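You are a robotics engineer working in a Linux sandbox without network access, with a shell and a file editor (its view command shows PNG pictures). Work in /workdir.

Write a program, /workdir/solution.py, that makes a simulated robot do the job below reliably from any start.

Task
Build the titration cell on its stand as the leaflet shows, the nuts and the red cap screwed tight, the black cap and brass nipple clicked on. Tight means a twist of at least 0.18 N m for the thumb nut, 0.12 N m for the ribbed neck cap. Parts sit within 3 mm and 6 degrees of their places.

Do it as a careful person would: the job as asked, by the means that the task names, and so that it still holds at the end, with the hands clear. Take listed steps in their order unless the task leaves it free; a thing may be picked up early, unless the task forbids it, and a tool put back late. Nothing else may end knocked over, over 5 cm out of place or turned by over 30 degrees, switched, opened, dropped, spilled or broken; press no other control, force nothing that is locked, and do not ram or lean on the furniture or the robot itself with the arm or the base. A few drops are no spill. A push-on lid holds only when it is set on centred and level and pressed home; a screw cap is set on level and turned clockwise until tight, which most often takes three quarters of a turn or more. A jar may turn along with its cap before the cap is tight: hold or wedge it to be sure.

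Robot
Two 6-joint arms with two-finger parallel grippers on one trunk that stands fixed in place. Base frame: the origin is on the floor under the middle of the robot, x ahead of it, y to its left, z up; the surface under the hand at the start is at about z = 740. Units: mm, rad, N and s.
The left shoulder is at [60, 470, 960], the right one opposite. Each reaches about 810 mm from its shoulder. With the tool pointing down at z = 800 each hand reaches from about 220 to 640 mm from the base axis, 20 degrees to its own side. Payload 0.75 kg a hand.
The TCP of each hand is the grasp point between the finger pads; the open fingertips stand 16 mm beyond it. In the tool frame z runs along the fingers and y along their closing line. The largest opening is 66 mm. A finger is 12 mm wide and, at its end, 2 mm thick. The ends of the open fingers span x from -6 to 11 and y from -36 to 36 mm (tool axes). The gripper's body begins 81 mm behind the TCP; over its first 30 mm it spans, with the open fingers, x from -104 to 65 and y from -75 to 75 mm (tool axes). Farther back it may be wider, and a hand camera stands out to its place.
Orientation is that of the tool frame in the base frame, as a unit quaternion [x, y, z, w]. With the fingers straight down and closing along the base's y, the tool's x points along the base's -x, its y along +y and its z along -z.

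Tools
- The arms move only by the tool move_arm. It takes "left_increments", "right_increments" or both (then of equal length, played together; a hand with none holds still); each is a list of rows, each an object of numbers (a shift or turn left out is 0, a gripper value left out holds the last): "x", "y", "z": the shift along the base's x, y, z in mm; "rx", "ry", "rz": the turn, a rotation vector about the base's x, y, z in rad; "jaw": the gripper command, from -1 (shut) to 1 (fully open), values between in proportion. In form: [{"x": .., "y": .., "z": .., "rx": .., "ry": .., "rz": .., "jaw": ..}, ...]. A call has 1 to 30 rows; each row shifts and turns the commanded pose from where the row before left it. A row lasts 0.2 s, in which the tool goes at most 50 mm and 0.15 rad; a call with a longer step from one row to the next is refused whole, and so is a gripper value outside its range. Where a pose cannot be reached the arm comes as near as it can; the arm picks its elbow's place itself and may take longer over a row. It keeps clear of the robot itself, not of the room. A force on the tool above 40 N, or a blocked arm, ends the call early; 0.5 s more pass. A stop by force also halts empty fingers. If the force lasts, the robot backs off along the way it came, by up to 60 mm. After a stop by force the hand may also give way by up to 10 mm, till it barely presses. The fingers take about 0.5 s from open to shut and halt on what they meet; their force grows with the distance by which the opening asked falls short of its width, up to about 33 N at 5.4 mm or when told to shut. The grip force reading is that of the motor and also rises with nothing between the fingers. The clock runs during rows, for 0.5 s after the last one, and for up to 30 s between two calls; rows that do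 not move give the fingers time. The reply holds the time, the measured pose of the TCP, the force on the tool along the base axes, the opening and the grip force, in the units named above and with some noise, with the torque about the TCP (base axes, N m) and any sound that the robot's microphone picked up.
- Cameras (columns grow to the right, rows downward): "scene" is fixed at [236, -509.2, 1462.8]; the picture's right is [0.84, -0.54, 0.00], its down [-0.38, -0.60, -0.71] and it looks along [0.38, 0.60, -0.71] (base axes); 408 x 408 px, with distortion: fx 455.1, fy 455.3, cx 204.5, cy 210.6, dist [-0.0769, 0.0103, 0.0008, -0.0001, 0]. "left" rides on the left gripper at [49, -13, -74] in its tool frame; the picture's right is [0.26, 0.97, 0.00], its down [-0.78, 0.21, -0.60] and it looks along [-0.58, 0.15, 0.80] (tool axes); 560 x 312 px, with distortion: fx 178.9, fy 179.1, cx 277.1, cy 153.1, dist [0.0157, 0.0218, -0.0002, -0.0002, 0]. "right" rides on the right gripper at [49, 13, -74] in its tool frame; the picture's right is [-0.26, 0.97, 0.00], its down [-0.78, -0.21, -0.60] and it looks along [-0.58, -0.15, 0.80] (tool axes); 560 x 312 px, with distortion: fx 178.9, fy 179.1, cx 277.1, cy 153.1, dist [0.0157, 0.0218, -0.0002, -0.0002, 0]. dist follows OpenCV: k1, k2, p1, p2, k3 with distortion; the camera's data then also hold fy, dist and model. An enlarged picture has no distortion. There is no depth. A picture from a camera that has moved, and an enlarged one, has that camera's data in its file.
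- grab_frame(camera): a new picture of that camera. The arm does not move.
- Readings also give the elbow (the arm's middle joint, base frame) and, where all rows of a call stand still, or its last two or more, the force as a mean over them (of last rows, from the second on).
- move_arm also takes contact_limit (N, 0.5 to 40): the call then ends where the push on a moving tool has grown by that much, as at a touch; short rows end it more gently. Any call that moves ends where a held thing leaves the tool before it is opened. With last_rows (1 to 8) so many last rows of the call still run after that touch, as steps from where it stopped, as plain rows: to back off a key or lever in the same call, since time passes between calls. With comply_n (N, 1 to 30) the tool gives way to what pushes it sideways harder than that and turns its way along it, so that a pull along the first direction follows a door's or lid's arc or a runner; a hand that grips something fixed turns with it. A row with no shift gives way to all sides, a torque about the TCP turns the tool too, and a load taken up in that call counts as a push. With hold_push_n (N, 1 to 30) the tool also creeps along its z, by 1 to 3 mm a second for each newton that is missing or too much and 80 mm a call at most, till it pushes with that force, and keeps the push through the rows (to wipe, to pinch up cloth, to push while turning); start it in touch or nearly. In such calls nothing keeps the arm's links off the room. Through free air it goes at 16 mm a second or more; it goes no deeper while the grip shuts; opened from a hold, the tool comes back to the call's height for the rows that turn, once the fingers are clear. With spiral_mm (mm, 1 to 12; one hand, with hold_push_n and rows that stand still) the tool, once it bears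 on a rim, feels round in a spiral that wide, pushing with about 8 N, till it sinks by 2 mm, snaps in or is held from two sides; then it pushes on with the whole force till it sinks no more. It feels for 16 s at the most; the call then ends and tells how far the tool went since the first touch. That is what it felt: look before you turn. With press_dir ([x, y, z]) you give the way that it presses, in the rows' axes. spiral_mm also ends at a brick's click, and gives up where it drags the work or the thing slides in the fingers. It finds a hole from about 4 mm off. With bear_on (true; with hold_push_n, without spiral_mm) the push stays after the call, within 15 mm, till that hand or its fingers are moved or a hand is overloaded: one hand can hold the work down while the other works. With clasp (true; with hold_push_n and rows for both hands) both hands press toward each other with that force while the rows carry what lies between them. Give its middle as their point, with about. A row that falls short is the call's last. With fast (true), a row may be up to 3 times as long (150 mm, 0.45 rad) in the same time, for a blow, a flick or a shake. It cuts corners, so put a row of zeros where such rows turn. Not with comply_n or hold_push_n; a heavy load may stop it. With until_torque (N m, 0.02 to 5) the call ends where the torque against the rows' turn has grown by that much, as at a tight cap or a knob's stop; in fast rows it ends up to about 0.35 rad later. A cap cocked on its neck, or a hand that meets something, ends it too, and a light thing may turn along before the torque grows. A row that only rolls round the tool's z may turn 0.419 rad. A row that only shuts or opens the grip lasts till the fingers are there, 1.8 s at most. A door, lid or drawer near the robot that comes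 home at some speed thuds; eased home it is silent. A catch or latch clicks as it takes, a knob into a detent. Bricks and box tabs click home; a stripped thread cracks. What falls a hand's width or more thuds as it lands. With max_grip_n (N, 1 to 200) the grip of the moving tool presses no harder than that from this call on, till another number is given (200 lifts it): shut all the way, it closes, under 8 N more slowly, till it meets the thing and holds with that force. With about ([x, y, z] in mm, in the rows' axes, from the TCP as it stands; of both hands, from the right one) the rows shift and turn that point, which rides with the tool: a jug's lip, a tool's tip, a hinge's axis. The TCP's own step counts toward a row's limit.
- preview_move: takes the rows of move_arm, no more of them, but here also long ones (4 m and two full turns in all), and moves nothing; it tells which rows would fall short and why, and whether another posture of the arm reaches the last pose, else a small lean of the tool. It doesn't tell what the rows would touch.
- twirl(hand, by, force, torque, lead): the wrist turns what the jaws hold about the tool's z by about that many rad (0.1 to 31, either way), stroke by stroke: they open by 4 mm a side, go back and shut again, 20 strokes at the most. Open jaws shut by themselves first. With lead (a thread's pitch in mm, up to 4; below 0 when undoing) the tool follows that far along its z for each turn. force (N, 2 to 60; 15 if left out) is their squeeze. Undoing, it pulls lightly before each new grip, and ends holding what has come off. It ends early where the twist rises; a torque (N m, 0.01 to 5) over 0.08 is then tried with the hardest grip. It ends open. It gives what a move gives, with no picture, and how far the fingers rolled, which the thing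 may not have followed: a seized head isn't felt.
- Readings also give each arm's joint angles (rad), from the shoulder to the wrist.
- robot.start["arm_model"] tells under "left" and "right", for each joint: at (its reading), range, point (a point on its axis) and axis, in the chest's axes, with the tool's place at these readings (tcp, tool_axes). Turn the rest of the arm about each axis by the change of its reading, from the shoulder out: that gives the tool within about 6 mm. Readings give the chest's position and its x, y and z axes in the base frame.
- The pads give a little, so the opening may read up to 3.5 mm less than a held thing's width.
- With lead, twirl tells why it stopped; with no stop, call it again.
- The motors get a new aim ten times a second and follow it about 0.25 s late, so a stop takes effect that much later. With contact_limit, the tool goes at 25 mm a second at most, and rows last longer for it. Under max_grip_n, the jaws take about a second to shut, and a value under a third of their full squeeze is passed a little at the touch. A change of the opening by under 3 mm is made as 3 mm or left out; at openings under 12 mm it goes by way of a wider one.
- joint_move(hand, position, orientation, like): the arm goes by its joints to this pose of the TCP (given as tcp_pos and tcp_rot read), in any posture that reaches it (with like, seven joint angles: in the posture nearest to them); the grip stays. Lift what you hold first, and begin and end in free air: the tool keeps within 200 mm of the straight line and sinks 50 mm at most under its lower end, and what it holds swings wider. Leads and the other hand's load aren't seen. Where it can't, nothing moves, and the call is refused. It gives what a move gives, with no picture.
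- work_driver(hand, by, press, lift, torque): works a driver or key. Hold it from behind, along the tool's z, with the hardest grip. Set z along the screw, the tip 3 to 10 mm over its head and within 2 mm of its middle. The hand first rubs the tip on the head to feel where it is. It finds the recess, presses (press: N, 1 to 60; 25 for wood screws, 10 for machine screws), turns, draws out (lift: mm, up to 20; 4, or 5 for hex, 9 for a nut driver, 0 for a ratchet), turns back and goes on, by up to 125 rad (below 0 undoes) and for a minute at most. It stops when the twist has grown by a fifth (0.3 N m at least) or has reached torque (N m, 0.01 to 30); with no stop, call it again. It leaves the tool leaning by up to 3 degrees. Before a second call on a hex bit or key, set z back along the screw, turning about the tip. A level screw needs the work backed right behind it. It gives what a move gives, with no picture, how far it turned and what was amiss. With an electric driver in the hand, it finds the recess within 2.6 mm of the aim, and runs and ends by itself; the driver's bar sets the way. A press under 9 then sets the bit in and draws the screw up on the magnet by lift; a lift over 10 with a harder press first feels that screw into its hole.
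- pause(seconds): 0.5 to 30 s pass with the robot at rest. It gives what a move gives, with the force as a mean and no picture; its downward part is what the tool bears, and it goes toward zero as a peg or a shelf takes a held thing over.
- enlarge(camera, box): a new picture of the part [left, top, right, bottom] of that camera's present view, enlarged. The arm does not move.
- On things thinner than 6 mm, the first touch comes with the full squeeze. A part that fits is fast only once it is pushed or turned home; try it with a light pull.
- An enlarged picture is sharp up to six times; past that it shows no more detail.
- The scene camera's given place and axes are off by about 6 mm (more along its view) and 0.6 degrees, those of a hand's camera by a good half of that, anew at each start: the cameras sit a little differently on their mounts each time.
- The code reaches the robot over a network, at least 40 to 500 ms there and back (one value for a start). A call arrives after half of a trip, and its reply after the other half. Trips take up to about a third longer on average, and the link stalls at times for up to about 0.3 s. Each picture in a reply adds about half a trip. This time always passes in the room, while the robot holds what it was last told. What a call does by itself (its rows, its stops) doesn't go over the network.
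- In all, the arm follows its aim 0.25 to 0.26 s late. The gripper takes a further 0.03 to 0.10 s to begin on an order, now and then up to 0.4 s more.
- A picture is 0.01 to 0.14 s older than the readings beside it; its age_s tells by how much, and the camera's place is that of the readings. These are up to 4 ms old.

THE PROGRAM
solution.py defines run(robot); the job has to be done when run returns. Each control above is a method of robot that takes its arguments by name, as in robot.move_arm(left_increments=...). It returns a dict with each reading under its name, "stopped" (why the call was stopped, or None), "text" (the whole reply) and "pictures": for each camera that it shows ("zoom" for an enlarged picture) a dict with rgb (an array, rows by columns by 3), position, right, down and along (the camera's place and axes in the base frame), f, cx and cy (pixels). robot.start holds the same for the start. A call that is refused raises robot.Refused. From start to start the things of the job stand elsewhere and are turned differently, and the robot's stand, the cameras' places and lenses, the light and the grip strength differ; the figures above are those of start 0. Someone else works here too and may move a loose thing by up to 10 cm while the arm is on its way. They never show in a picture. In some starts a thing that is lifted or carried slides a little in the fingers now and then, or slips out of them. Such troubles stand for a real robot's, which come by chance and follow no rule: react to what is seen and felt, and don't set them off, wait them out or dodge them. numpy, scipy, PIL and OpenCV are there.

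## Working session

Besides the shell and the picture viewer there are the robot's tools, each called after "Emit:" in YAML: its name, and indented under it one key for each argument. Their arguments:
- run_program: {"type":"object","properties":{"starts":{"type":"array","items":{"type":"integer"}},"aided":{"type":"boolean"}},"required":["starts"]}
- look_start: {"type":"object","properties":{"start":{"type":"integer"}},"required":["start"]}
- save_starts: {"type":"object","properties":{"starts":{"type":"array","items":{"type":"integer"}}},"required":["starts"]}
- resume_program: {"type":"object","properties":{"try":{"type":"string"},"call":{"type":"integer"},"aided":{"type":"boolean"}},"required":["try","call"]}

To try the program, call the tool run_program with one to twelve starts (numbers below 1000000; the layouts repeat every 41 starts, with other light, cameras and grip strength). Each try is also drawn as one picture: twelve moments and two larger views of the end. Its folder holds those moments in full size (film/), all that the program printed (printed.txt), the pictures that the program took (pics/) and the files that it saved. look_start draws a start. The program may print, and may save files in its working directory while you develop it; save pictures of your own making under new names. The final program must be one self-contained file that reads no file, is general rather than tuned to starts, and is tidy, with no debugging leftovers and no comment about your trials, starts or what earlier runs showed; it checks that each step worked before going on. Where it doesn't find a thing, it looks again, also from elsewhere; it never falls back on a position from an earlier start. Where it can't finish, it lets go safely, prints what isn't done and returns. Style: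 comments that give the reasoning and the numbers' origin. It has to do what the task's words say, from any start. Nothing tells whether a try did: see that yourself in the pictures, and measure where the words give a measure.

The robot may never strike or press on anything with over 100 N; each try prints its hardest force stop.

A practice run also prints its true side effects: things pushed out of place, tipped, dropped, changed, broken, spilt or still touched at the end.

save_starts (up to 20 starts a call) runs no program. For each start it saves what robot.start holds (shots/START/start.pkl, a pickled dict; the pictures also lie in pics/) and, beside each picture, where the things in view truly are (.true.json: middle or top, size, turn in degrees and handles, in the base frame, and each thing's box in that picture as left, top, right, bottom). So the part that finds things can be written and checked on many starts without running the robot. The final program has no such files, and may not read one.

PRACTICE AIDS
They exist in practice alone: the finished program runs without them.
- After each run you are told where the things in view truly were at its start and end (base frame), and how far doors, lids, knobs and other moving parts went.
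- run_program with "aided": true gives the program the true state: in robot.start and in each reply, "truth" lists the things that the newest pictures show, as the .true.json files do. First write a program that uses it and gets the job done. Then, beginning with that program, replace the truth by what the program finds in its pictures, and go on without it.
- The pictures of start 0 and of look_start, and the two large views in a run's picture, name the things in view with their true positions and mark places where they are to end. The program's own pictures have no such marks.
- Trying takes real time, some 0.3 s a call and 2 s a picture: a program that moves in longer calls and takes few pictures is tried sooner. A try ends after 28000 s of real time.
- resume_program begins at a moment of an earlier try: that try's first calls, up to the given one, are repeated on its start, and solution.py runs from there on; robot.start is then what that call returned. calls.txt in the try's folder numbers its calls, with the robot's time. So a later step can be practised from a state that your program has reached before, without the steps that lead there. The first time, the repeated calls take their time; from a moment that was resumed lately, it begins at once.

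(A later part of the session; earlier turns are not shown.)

```bash
cd /workdir && ls && wc -l src/*.py && ls runs | tail -15 && cat dev/build.py dev/go.py dev/sm.py solution.py
```

```text
dev
pics
runs
shots
solution.py
src
start0
  207 src/10_geometry.py
  153 src/20_parts.py
  136 src/30_belief.py
  246 src/40_arm.py
  276 src/50_vision.py
  182 src/60_bench.py
  133 src/70_find.py
  286 src/80_skills.py
   88 src/82_fasten.py
  194 src/90_job.py
 1901 total
038_start4
039_start1
040_start1
041_start1
042_start1
043_start10
043_start11
043_start12
043_start2
043_start3
043_start5
043_start6
043_start7
043_start8
043_start9
import glob,sys
def text(upto='99'):
    return ''.join(open(f).read() for f in sorted(glob.glob('/workdir/src/*.py')) if f.split('/')[-1][:2]<=upto)
if __name__=='__main__':
    open('/workdir/dev/core.py','w').write(text())
    if len(sys.argv)>1: open('/workdir/solution.py','w').write(text())
from harness import *
import traceback,glob,re
class Rig(Dev,Job):
    stop=None
    def save(s,name):
        Dev.save(s,name.replace(' ','_'))
        if name==s.stop: raise KeyboardInterrupt
def resume(robot,run,name):
    d=glob.glob('/workdir/runs/%s'%run)[0]; n=int(re.findall(r'SAVED %s call (\d+)'%name,open(d+'/log.txt').read())[-1])
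    g=restore(d+'/state_%s.pkl'%name,robot,n)
    kinds={'stand':STAND,'tray':TRAY,'rack':RACK,'leaflet':LEAFLET,**LOOSE,**{k:v[0] for k,v in {**POCKETS,**HOLES}.items()}}
    for k,t in g.named.items(): t.kind=kinds[k]
    for a in g.arms: a.limits[4,0]=0.27
    return g
def go(robot,stop=None,state=None):
    if state: g=resume(robot,*state)
    else: g=Rig(Log(robot)); g.done=[]
    g.stop=stop
    try: g.work(); print('ALL DONE')
    except KeyboardInterrupt: print('stopped after',stop)
    except Exception as e:
        g.log('FAILED',traceback.format_exc()); g.save('failed'); print('FAILED after',g.done[-1:],repr(e))
    g.log('cpu',time.process_time())
    return g
import sys,glob,re
for d in sorted(glob.glob('/workdir/runs/%s*'%sys.argv[1]),key=lambda d:(d.split('/')[-1][:3],int(d.split('start')[-1]))):
    last=None; out=[]; notes=[]; tw=[]; plan=None
    for l in open(d+'/log.txt'):
        w=l.split()
        if not w: continue
        if 'SAVED' in l and '_over' not in l and w[2]!='lost':
            n=int(w[0]); c=n-(last or n); last=n
            usual={'first_nut':105,'second_nut':105,'red_cap':85,'nipple':70,'black_cap':70,'stir_bar':75}.get(w[2],52)
            if c>usual or notes: out.append('%s@%d(%d)%s'%(w[2],n,c,' '+'; '.join(notes) if notes else ''))
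            notes=[]
        elif re.search(r' (AGAIN|LOST|FAILED|NOTE)',l): notes.append(' '.join(w)[:70].replace(' Traceback (most recent call last):',''))
        elif 'SEATED bar' in l: notes.append(l.split('SEATED')[1].strip())
        elif ' twist ' in l: tw.append(w[2])
        elif ' turned ' in l and tw: notes.append('T'+str(max(tw))+'/%d'%len(tw)); tw=[]
        elif 'TEXT' in l and not re.search('torque grew|heard: snap$',l.strip()): notes.append(' '.join(w)[:70])
        elif ' plan ' in l and re.search(r' -\d\d\.\d\d \(',l): notes.append(' '.join(w[1:]))
    print(d.split('/')[-1],' | '.join(out))
import sys; sys.path.insert(0,'/workdir/dev')
from go import *
def run(robot):
    go(robot)
```

```bash
cd /workdir && cat src/00* 2>/dev/null; cat src/10_geometry.py src/20_parts.py src/30_belief.py
```

```text
import itertools

import cv2
import numpy as np
from scipy.spatial import ConvexHull
from scipy.spatial.transform import Rotation

EX, EY, EZ = np.eye(3)
DEG = np.pi / 180


class Trouble(Exception):
    """A step cannot be done; the text says what is amiss."""


class Lost(Trouble):
    """A thing is not where it was thought to be."""


# ----------------------------------------------------------------------------
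# Geometry. Lengths are in mm and angles in rad; a pose is a pair (p, R).
# ----------------------------------------------------------------------------

def norm(v):
    return np.linalg.norm(v, axis=-1)


def unit(v):
    v = np.asarray(v, float)
    return v / np.maximum(norm(v), 1e-12)[..., None]


def wrap(angle):
    return (angle + np.pi) % (2 * np.pi) - np.pi


def turn(w):
    """The rotation matrix of a rotation vector."""
    return cv2.Rodrigues(np.asarray(w, float))[0]


def rotvec(R):
    return Rotation.from_matrix(R).as_rotvec()


def ry(angle):
    c, s = np.cos(angle), np.sin(angle)
    return np.array([[c, 0, s], [0, 1, 0], [-s, 0, c]])


def rz(angle):
    c, s = np.cos(angle), np.sin(angle)
    return np.array([[c, -s, 0], [s, c, 0], [0, 0, 1]])


def bearing(v):
    return np.arctan2(v[1], v[0])


def swing(a, b):
    """The shortest rotation that takes the direction a to the direction b."""
    axis = np.cross(a, b)
    return turn(unit(axis) * np.arctan2(norm(axis), np.dot(a, b)))


def lean(R):
    """The angle between a frame's z and its parent's."""
    return np.arccos(np.clip(R[2, 2], -1, 1))


def tool(azimuth, tilt, roll=0.0):
    """A hand pointing down, its fingers then swung out by tilt toward azimuth."""
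    return rz(azimuth) @ ry(np.pi - tilt) @ rz(roll)


def twist_map(p, R, about):
    """Takes a small shift and turn of the point p, in the axes R, to the
    shift of the point `about` and the turn, in the base's axes."""
    return np.block([[R, np.cross(R.T, about - p).T], [np.zeros((3, 3)), R]])


class Lathe:
    """A solid of revolution about z: a closed profile of (radius, height),
    running outward along the bottom, up the outside and back over the top.

    glass: hides nothing.  plain: corners that leave no line in a picture.
    lines: further circles that do.  drawn=False: only blocks views and moves.
    """

    def __init__(self, profile, at=(0, 0, 0), glass=False, plain=(), lines=(), drawn=True):
        self.profile, self.at = np.array(profile, float), np.array(at, float)
        self.glass, self.plain, self.lines, self.drawn = glass, plain, lines, drawn
        self.sides = np.roll(self.profile, -1, 0) - self.profile
        self.radius = self.profile[:, 0].max()
        self.corners = self.at + list(itertools.product(
            (-self.radius, self.radius), (-self.radius, self.radius),
            (self.profile[:, 1].min(), self.profile[:, 1].max())))

    def edges(self, eye, step):
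        """Points, tangents and outward normals of its circles and its outline."""
        def ring(r, z, normal, a):
            c, s = np.cos(a), np.sin(a)
            return (np.stack([r * c, r * s, z + 0 * a], 1), np.stack([-s, c, 0 * a], 1),
                    np.stack([normal[0] * c, normal[0] * s, normal[1] + 0 * a], 1))

        def around(r):
            count = max(12, int(2 * np.pi * r / step))
            return (np.arange(count) + 0.5) * 2 * np.pi / count

        eye = eye - self.at
        normals = unit(self.sides[:, ::-1] * [1, -1])
        found = [ring(r, z, (0.7, 0.7), around(r)) for r, z in self.lines]
        for i, ((r, z), side, normal) in enumerate(zip(self.profile, self.sides, normals)):
            if r > 0 and i not in self.plain:
                found.append(ring(r, z, unit(normal + normals[i - 1]), around(r)))
            # The outline of a cone is the two lines where a ray just grazes it.
            if side[1] > 0.5 * step:
                cos = (r - normal[1] * (eye[2] - z) / normal[0]) / max(norm(eye[:2]), 1e-6)
                count = max(1, int(norm(side) / step))
                k = (np.arange(count) + 0.5) / count
                for sign in (1, -1) if abs(cos) < 1 else ():
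                    a = np.full(count, bearing(eye) + sign * np.arccos(cos))
                    P, _, N = ring(r + k * side[0], z + k * side[1], normal, a)
                    found.append((P, ring(0, 0, unit(side), a)[2], N))
        P, T, N = (np.vstack(a) for a in zip(*found))
        return P + self.at, T, N

    def hides(self, eye, P):
        """Which of the sight lines from the eye to the points it cuts."""
        hidden = np.zeros(len(P), bool)
        o, d = eye - self.at, P - eye
        dd, od, oo = (d[:, :2] ** 2).sum(1) + 1e-9, d[:, :2] @ o[:2], o[:2] @ o[:2]
        near = np.flatnonzero(oo - od * od / dd < self.radius ** 2)
        if self.glass or not len(near):
            return hidden
        dd, od, dz = dd[near], od[near], d[near, 2] + 1e-9
        for (r0, z0), (r1, z1) in zip(self.profile, self.profile + self.sides):
            if abs(z1 - z0) < 1e-6:
                t = (z0 - o[2]) / dz
                rr = oo + 2 * t * od + t * t * dd
                hidden[near] |= (t > 0) & (t < 1) & ((rr - r0 * r0) * (rr - r1 * r1) < 0)
            elif r0 + r1 > 0:
                k = (r1 - r0) / (z1 - z0)
                m = r0 + k * (o[2] - z0)
                a, b = dd - (k * dz) ** 2 + 1e-12, od - m * k * dz
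                square = b * b - a * (oo - m * m)
                for sign in (1, -1):
                    t = (sign * np.sqrt(np.maximum(square, 0)) - b) / a
                    z = o[2] + t * dz
                    hidden[near] |= (square > 0) & (t > 0) & (t < 1) & ((z - z0) * (z - z1) < 0)
        return hidden

    def distance(self, P):
        """From the points to its surface; below zero inside."""
        d = (np.c_[norm((P - self.at)[:, :2]), P[:, 2] - self.at[2]])[:, None] - self.profile
        t = np.clip((d * self.sides).sum(2) / ((self.sides ** 2).sum(1) + 1e-9), 0, 1)
        level = d[..., 1] / (self.sides[:, 1] + 1e-9)
        crossed = (level >= 0) & (level < 1) & (d[..., 0] < level * self.sides[:, 0])
        return norm(d - t[..., None] * self.sides).min(1) * np.where(crossed.sum(1) % 2, -1, 1)


class Hull:
    """The convex solid spanned by some corners. It blocks views and moves."""
    drawn = False

    def __init__(self, corners):
        self.corners = np.array(corners, float)
        self.mesh = ConvexHull(self.corners)
        self.planes = np.unique(self.mesh.equations.round(6), axis=0)

    def hides(self, eye, P):
        rate = (P - eye) @ self.planes[:, :3].T + 1e-9
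        t = -(self.planes[:, :3] @ eye + self.planes[:, 3]) / rate
        enter = np.where(rate < 0, t, 0).max(1)
        return np.maximum(enter, 0) < np.where(rate > 0, t, 1).min(1).clip(max=1)

    def distance(self, P):
        return (P @ self.planes[:, :3].T + self.planes[:, 3]).max(1)


class Block(Hull):
    """A box between two corners. Rounded edges show only as its outline."""

    def __init__(self, low, high, drawn=True, rounding=0.0):
        self.middle, self.half = np.add(high, low) / 2, np.subtract(high, low) / 2
        self.drawn, self.rounding = drawn, rounding
        signs = np.array(list(itertools.product((1, -1), repeat=3)))
        super().__init__(np.vstack([self.middle + signs * (self.half - rounding * (1 - axis))
                                    for axis in np.eye(3)[:3 if rounding else 1]]))

    def edges(self, eye, step):
        found, axes, inner = [(np.zeros((0, 3)),) * 3], np.eye(3), self.half - self.rounding
        for a, s1, s2 in itertools.product(range(3), (1, -1), (1, -1)):
            count = max(1, int(2 * inner[a] / step))
            k = (2 * np.arange(count)[:, None] + 1) / count - 1
            side = s1 * axes[a - 1] + s2 * axes[a - 2]
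            at, normal = self.middle + side * inner, 0.7 * side
            if self.rounding:
                normal = unit(np.cross(axes[a], at - eye))
                normal *= np.sign(normal @ side)
            if (normal * side >= 0).all():
                found.append((at + self.rounding * normal + k * axes[a] * inner, axes[a] + 0 * k, normal + 0 * k))
        return tuple(np.vstack(a) for a in zip(*found))

    def distance(self, P):
        out = abs(P - self.middle) - self.half
        return norm(np.maximum(out, 0)) + np.minimum(out.max(1), 0)


def skin(solid, step):
    """Points about `step` apart on a solid's surface."""
    found = []
    if isinstance(solid, Lathe):
        for corner, side in zip(solid.profile, solid.sides):
            for r, z in np.linspace(corner, corner + side, 2 + int(norm(side) / step))[1:]:
                a = np.linspace(0, 2 * np.pi, 1 + int(2 * np.pi * r / step), endpoint=False)
                found.append(solid.at + np.c_[r * np.cos(a), r * np.sin(a), z + 0 * a])
        return np.vstack(found)
    for triangle in solid.corners[solid.mesh.simplices]:
        n = 1 + int(2 * norm(triangle - triangle[[1, 2, 0]]).max() / step)
        found.append(np.array([(i, j, n - i - j) for i in range(n + 1) for j in range(n + 1 - i)]) / n @ triangle)
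    P = np.vstack(found)
    return np.vstack([solid.corners, P[np.unique((P // step).astype(int), axis=0, return_index=True)[1]]])


# ----------------------------------------------------------------------------
# The parts. Their sizes were measured by fitting outlines to enlarged pictures.
# A part's origin lies on its axis, in the face that bears it when it is fitted.
# ----------------------------------------------------------------------------

TABLE = 740.0


class Grip:
    """Where the fingers take a thing.

    band: the heights between which they may hold it.  width: its thickness there.
    at: the upright line that they close on.  wall: or the radius of a wall round
    that line.
    """

    def __init__(self, band, width, at=(0, 0), wall=0.0):
        self.band, self.width, self.at, self.wall = band, width, at, wall

    def places(self, R):
        """For a hand turned so in the thing's axes, where it has the middle of its
        pads (x = 3.5) on the line and their lowest corner at the foot of the band."""
        low, high = self.band
        middle, cos, sin = (low + min(high, low + 16)) / 2, -R[2, 2], norm(R[:2, 2])
        past = (middle - low - 5 * sin) / cos if cos > 0.5 else 8
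        # A tilted finger crosses a round wall in a chord, whose middle lies farther back.
        ahead = R[:, 2] * [1, 1, 0] * 1.2 * (high - low) * sin * (self.wall > 0)
        return [[*self.at, middle] + ahead - R @ [3.5, y, 16 - past] for y in {self.wall, -self.wall}]


class Kind:
    """What is alike in all things of one sort.

    colour: what catches the eye on it, if anything does.  patch: the middle and
    radius of that, if it is not the whole.  keyed: its turn about z matters.
    """

    def __init__(self, solids, grip=None, colour=None, patch=None, keyed=False):
        self.solids, self.grip, self.colour, self.keyed = solids, grip, colour, keyed
        self.skin = np.vstack([skin(s, 3 + np.ptp(s.corners[:, 0]) / 30) for s in solids])
        self.foot, self.top = self.skin[:, 2].min(), self.skin[:, 2].max()
        self.radius = norm(self.skin[:, :2]).max()
        self.patch = np.array(patch or (0, 0, (self.foot + self.top) / 2, self.radius))


def tube(bore, outside, low, high, **options):
    return Lathe([(bore, low), (outside, low), (outside, high), (bore, high)], **options)


def rod(*outline, **options):
    """A solid through these (radius, height) corners, from the bottom up."""
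    return Lathe([(0, outline[0][1]), *outline, (0, outline[-1][1])], **options)


def mark(radius, height, x, y):
    """A circle that shows on a face."""
    return Lathe([(0, height - 0.1), (radius, height), (0, height)], (x, y, 0), glass=True)


# Colours as View.tints measures them against the bench top.
BLACK, BLUE, BRASS = (0.05, -0.03, -0.42), (-0.19, 0.28, -0.16), (0.27, -0.72, -0.18)
ORANGE, RED, YELLOW = (0.63, -1.0, -0.12), (1.05, 0.0, -0.25), (0.24, -1.22, -0.17)

PORTS = {"green": (-16.5, -16.5), "yellow": (16.5, 16.5), "blue": (-16.5, 16.5)}
NECK = (16.5, -16.5)
POSTS = ((-55, 0), (55, 0))

STAND = Kind([Block((-74.9, -64.8, 0), (74.9, 64.8, 40), rounding=3.8),
              Lathe([(26.53, 40), (33.8, 40), (33.8, 52), (28.45, 52), (26.53, 50)])]
             + [rod((3.95, 40), (3.95, 144.7), (2.8, 147), at=(*at, 0)) for at in POSTS],
             Grip((43, 52), 7.3, wall=30.15), BLACK, (0, 0, 47, 40), keyed=True)
TRAY = Kind([Block((-105.4, -52.4, 0), (110, 47.9, 10))], None, BLUE, (0, 0, 10, 70), keyed=True)
RACK = Kind([Block((-105, -20, 78), (105, 20, 89.7)), Block((-105, -35, 0), (105, 35, 7)),
             Block((-105, -20, 7), (-97, 20, 78)), Block((97, -20, 7), (105, 20, 78))],
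            None, YELLOW, (75, 0, 102, 12), keyed=True)      # its patch is the indicator in it
LEAFLET = Kind([Block((0, -211, 0), (3, 211, 303))], keyed=True)

HEAD = Kind([Block((-37, -37, 0), (37, 37, 14)), Block((37, -17, 0), (71, 17, 14)),
             Block((-71, -17, 0), (-37, 17, 14)), tube(5.3, 7.5, 14, 28, at=(*NECK, 0), plain=(0,))]
            + [mark(4.6, 14, *at) for at in POSTS]
            + [mark(r, 14, *at) for at in PORTS.values() for r in (8.63, 14.45)],
            Grip((16.5, 28), 15.5, at=NECK), YELLOW, (*PORTS["yellow"], 14, 18), keyed=True)
CUP = Kind([Lathe([(0, 0), (25, 0), (25, 16), (33, 28), (33, 74.6), (31, 74.6), (31, 29), (23, 17), (23, 3), (0, 3)],
                  glass=True, plain=(2, 3, 5, 6, 7, 8), lines=[(33, z) for z in (34.5, 46.5, 58.5)])],
           Grip((62, 74.6), 3.5, wall=32))
GASKET = Kind([Lathe([(35.2, -6), (37.4, -6), (37.4, 3.9), (30.2, 3.9), (30.2, 0), (35.2, 0)])],
              Grip((0.8, 3.9), 7.2, wall=33.8), ORANGE, (0, 0, 0, 45))
SPACER = Kind([Lathe([(4.4, 0), (8.92, 0), (8.92, 79.3), (6.2, 79.3), (4.4, 77)])], Grip((52, 75), 17.8))
STIR_BAR = Kind([rod((3.5, 0), (4.45, 2.5), (4.45, 22.5), (3.5, 25), plain=(2, 3))], Grip((8, 17.5), 8.9))
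NUT = Kind([Lathe([(4.3, 0), (8.3, 0), (8.3, 4.9), (13.8, 4.9), (13.8, 15.7), (4.3, 15.7)])],
           Grip((3.5, 15.7), 27.6), BLACK)
SEPTUM = Kind([rod((4.8, -9.6), (4.8, 0), (7.55, 0), (7.55, 5.1))], Grip((0, 5.1), 15.1))
RED_CAP = Kind([Lathe([(8.3, 0), (12.43, 0), (12.43, 19.9), (4.4, 19.9), (4.4, 17), (8.3, 17)])],
               Grip((6, 19.9), 24.8), RED)
SLEEVE = Kind([Lathe([(5.55, -12.5), (8.2, -12.5), (8.2, 0), (10.44, 0), (10.44, 8.5), (7.3, 8.5), (5.55, 6.5)])],
              Grip((1.5, 8.5), 20.9))
GAS_INLET = Kind([rod((8.86, 0), (8.86, 19.7), (3.96, 19.7), (3.96, 27), (3, 28)),
                  rod((2.5, -74), (2.5, -25), (4.8, -20), (4.8, 0))], Grip((6, 19.7), 17.7))
INDICATOR = Kind([rod((8.9, 0), (8.9, 23.8), (3.96, 23.8), (3.96, 31), (3, 32)),
                  rod((3, -72), (4.8, -70), (4.8, 0), glass=True)], Grip((8, 23.8), 17.8))
GENERATOR = Kind([Lathe([(0, 0), (9.41, 0), (9.41, 27), (6.22, 27), (5.04, 25.8), (5.04, 14), (0, 14)],
                        lines=[(9.41, 13.5)]),
                  rod((3, -74), (4.8, -72), (4.8, 0), glass=True)], Grip((10, 27), 18.8))
NIPPLE = Kind([Lathe([(4.2, 0), (7.48, 0), (7.48, 12.7), (2.9, 12.7), (2.9, 20), (2.2, 25.1), (0, 25.1), (0, 9),
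                      (4.2, 9)], plain=(4,), lines=[(7.48, 8.6)])], Grip((3, 12.7), 15), BRASS)
BLACK_CAP = Kind([Lathe([(4.2, 0), (7.97, 0), (7.97, 14.9), (6, 17), (0, 17), (0, 9), (4.2, 9)],
                        lines=[(7.97, 9.2)])], Grip((3.5, 14.9), 15.9), BLACK)
BEAD_TUBE = Kind([rod((4.6, -11), (4.6, 0), (9, 0), (10.5, 2.8), (10.5, 33), (8, 37.2), plain=(4, 5)),
                  tube(5.5, 8, 37.2, 47.3, glass=True)], Grip((14, 32), 21))
STOPPER = Kind([rod((4.8, -10), (4.8, 0), (7.87, 0), (7.87, 11.2))], Grip((2, 11.2), 15.7))

# The tray's pockets, 55 mm apart and 6 deep, and the rack's holes, 50 mm apart.
POCKETS = {"first sleeve": (SLEEVE, -82.5, -27.5), "second sleeve": (SLEEVE, -27.5, -27.5),
           "third sleeve": (SLEEVE, 27.5, -27.5), "septum": (SEPTUM, 82.5, -27.5),
           "first spacer": (SPACER, -82.5, 27.5), "second spacer": (SPACER, -27.5, 27.5),
           "stir bar": (STIR_BAR, 27.5, 27.5), "stopper": (STOPPER, 82.5, 27.5)}
HOLES = {"gas inlet": (GAS_INLET, -75), "generator": (GENERATOR, -25),
         "bead tube": (BEAD_TUBE, 25), "indicator": (INDICATOR, 75)}
# In the order of the search: what has been found is not taken for something smaller.
LOOSE = {"head": HEAD, "gasket": GASKET, "red cap": RED_CAP, "first nut": NUT, "second nut": NUT,
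         "black cap": BLACK_CAP, "nipple": NIPPLE, "cup": CUP}

# The gripper in the tool's axes, carved from pictures of it. A finger's y
# counts from its inner face.
FINGER = Hull([(x, y, z) for z, xs, ys in (
    (16, (-1.5, 8.5), (0, 2)), (0, (-8, 12.5), (0, 8.5)), (-30, (-21, 22), (2, 22)),
    (-48, (-28, 30), (4, 25.5)), (-70, (-21, 22), (5, 27))) for x in xs for y in ys])
PALM = [Hull([(i * x, j * y, z) for x, y in ((22, 75), (38, 30)) for i in (1, -1) for j in (1, -1)
              for z in (-70, -106)]),
        Block((-38, -32, -200), (38, 32, -106), drawn=False),
        Block((-104, -30, -150), (-38, 30, -92), drawn=False),
        Block((40, -24, -92), (63, 24, -68), drawn=False)]
FINGER_SKIN = np.vstack([(P := skin(FINGER, 2.5))[P[:, 2] > -5], (P := skin(FINGER, 6))[P[:, 2] <= -5]])
PALM_SKIN = np.vstack([skin(solid, 9) for solid in PALM])
LINK = rod((45, -45), (45, 345), drawn=False)


# ----------------------------------------------------------------------------
# What is known, and how well. One Kalman filter holds the errors of the arms'
# readings, of the cameras' mounts and of the place of every thing, so that
# each picture both finds things and calibrates the robot.
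# ----------------------------------------------------------------------------

class Belief:
    def __init__(self):
        self.cov = np.zeros((0, 0))
        self.owners = []

    def enlist(self, owner, spread):
        first = len(self.cov)
        owner.belief, owner.states = self, slice(first, first + len(spread))
        self.cov = np.pad(self.cov, (0, len(spread)))
        self.owners.append(owner)
        self.reset(owner.states, spread)

    def reset(self, states, spread):
        self.fade(states, 0.0, spread)

    def fade(self, states, keep, spread):
        """Keeps a share of what is known of these states; the rest is new chance."""
        self.cov[states] *= keep
        self.cov[:, states] *= keep
        self.cov[states, states] += (1 - keep ** 2) * np.diag(np.square(spread))

    def update(self, A, prior, found, information):
        """The quantities A x, whose covariance was `prior`, came out as
        `found` in a fit that added this much information."""
        gain = np.linalg.solve(prior, A @ self.cov).T
        after = np.linalg.inv(np.linalg.inv(prior) + information)
        change = gain @ found
        self.cov -= gain @ (prior - after) @ gain.T
        self.cov = (self.cov + self.cov.T) / 2
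        for owner in self.owners:
            owner.absorb(change[owner.states])


class Frame:
    """A pose in a parent's axes; its six states are a shift and a turn."""

    def __init__(self, belief, parent, p, R, spread):
        self.parent, self.p, self.R = parent, np.array(p, float), np.array(R, float)
        belief.enlist(self, spread)

    def base(self):
        return self.parent.pose() if self.parent else (np.zeros(3), np.eye(3))

    def pose(self):
        p, R = self.base()
        return p + R @ self.p, R @ self.R

    def point(self, *local):
        p, R = self.pose()
        return p + R @ local

    def jacobian(self, about):
        """How the states shift the point `about` of this frame, and turn it."""
        J = self.parent.jacobian(about) if self.parent else np.zeros((6, len(self.belief.cov)))
        p, R = self.base()
        J[:, self.states] += twist_map(p + R @ self.p, R, about)
        return J

    def absorb(self, change):
        self.p, self.R = self.p + change[:3], turn(change[3:]) @ self.R

    def put(self, parent, p, R, spread):
        self.parent, self.p, self.R = parent, np.array(p, float), np.array(R, float)
        self.belief.reset(self.states, spread)

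    def hand_to(self, parent, spread):
        """Stays where it is, but goes with another parent from now on."""
        (p, R), (p0, R0) = self.pose(), parent.pose()
        self.put(parent, (p - p0) @ R0, R0.T @ R, spread)

    def loosen(self, spread):
        self.belief.cov[self.states, self.states] += np.diag(np.square(spread))

    def supports(self):
        """Itself, what it rests on, and so on down to the bench."""
        return [self] + (self.parent.supports() if self.parent else [])

    def rides_on(self, other):
        return self is other or (self.parent is not None and self.parent.rides_on(other))


class Body:
    """Solids at a pose."""

    def __init__(self, solids, p, R):
        self.solids, self.p, self.R = solids, p, R
        self.corners = np.vstack([s.corners for s in solids]) @ R.T + p
        low, high = self.corners.min(0), self.corners.max(0)
        self.middle, self.size = (low + high) / 2, norm(high - low) / 2

    def moved(self, twist, about):
        W = turn(twist[3:])
        return Body(self.solids, about + W @ (self.p - about) + twist[:3], W @ self.R)

    def local(self, P):
        return (P - self.p) @ self.R

    def edges(self, eye, step):
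        found = [s.edges(self.local(eye), step) for s in self.solids if s.drawn]
        P, T, N = (np.vstack(a) @ self.R.T for a in zip(*found))
        return P + self.p, T, N

    def hides(self, eye, P):
        hidden = np.zeros(len(P), bool)
        near = np.flatnonzero(norm(np.cross(unit(P - eye), self.middle - eye)) < self.size)
        for solid in self.solids if len(near) else ():
            hidden[near] |= solid.hides(self.local(eye), self.local(P[near]))
        return hidden

    def clearance(self, P, far):
        """The least distance to the points, or `far` if that is less."""
        Q = self.local(P[norm(P - self.middle) < self.size + far])
        for solid in self.solids if len(Q) else ():
            near = ((Q > solid.corners.min(0) - far) & (Q < solid.corners.max(0) + far)).all(1)
            if near.any():
                far = min(far, solid.distance(Q[near]).min())
        return far


class Thing(Frame):
    """A thing of the job. Its origin is the middle of its underside."""

    def __init__(self, belief, name, kind):
        super().__init__(belief, None, np.zeros(3), np.eye(3), np.zeros(6))
        self.name, self.kind, self.home = name, kind, None

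    def body(self):
        return Body(self.kind.solids, *self.pose())
```

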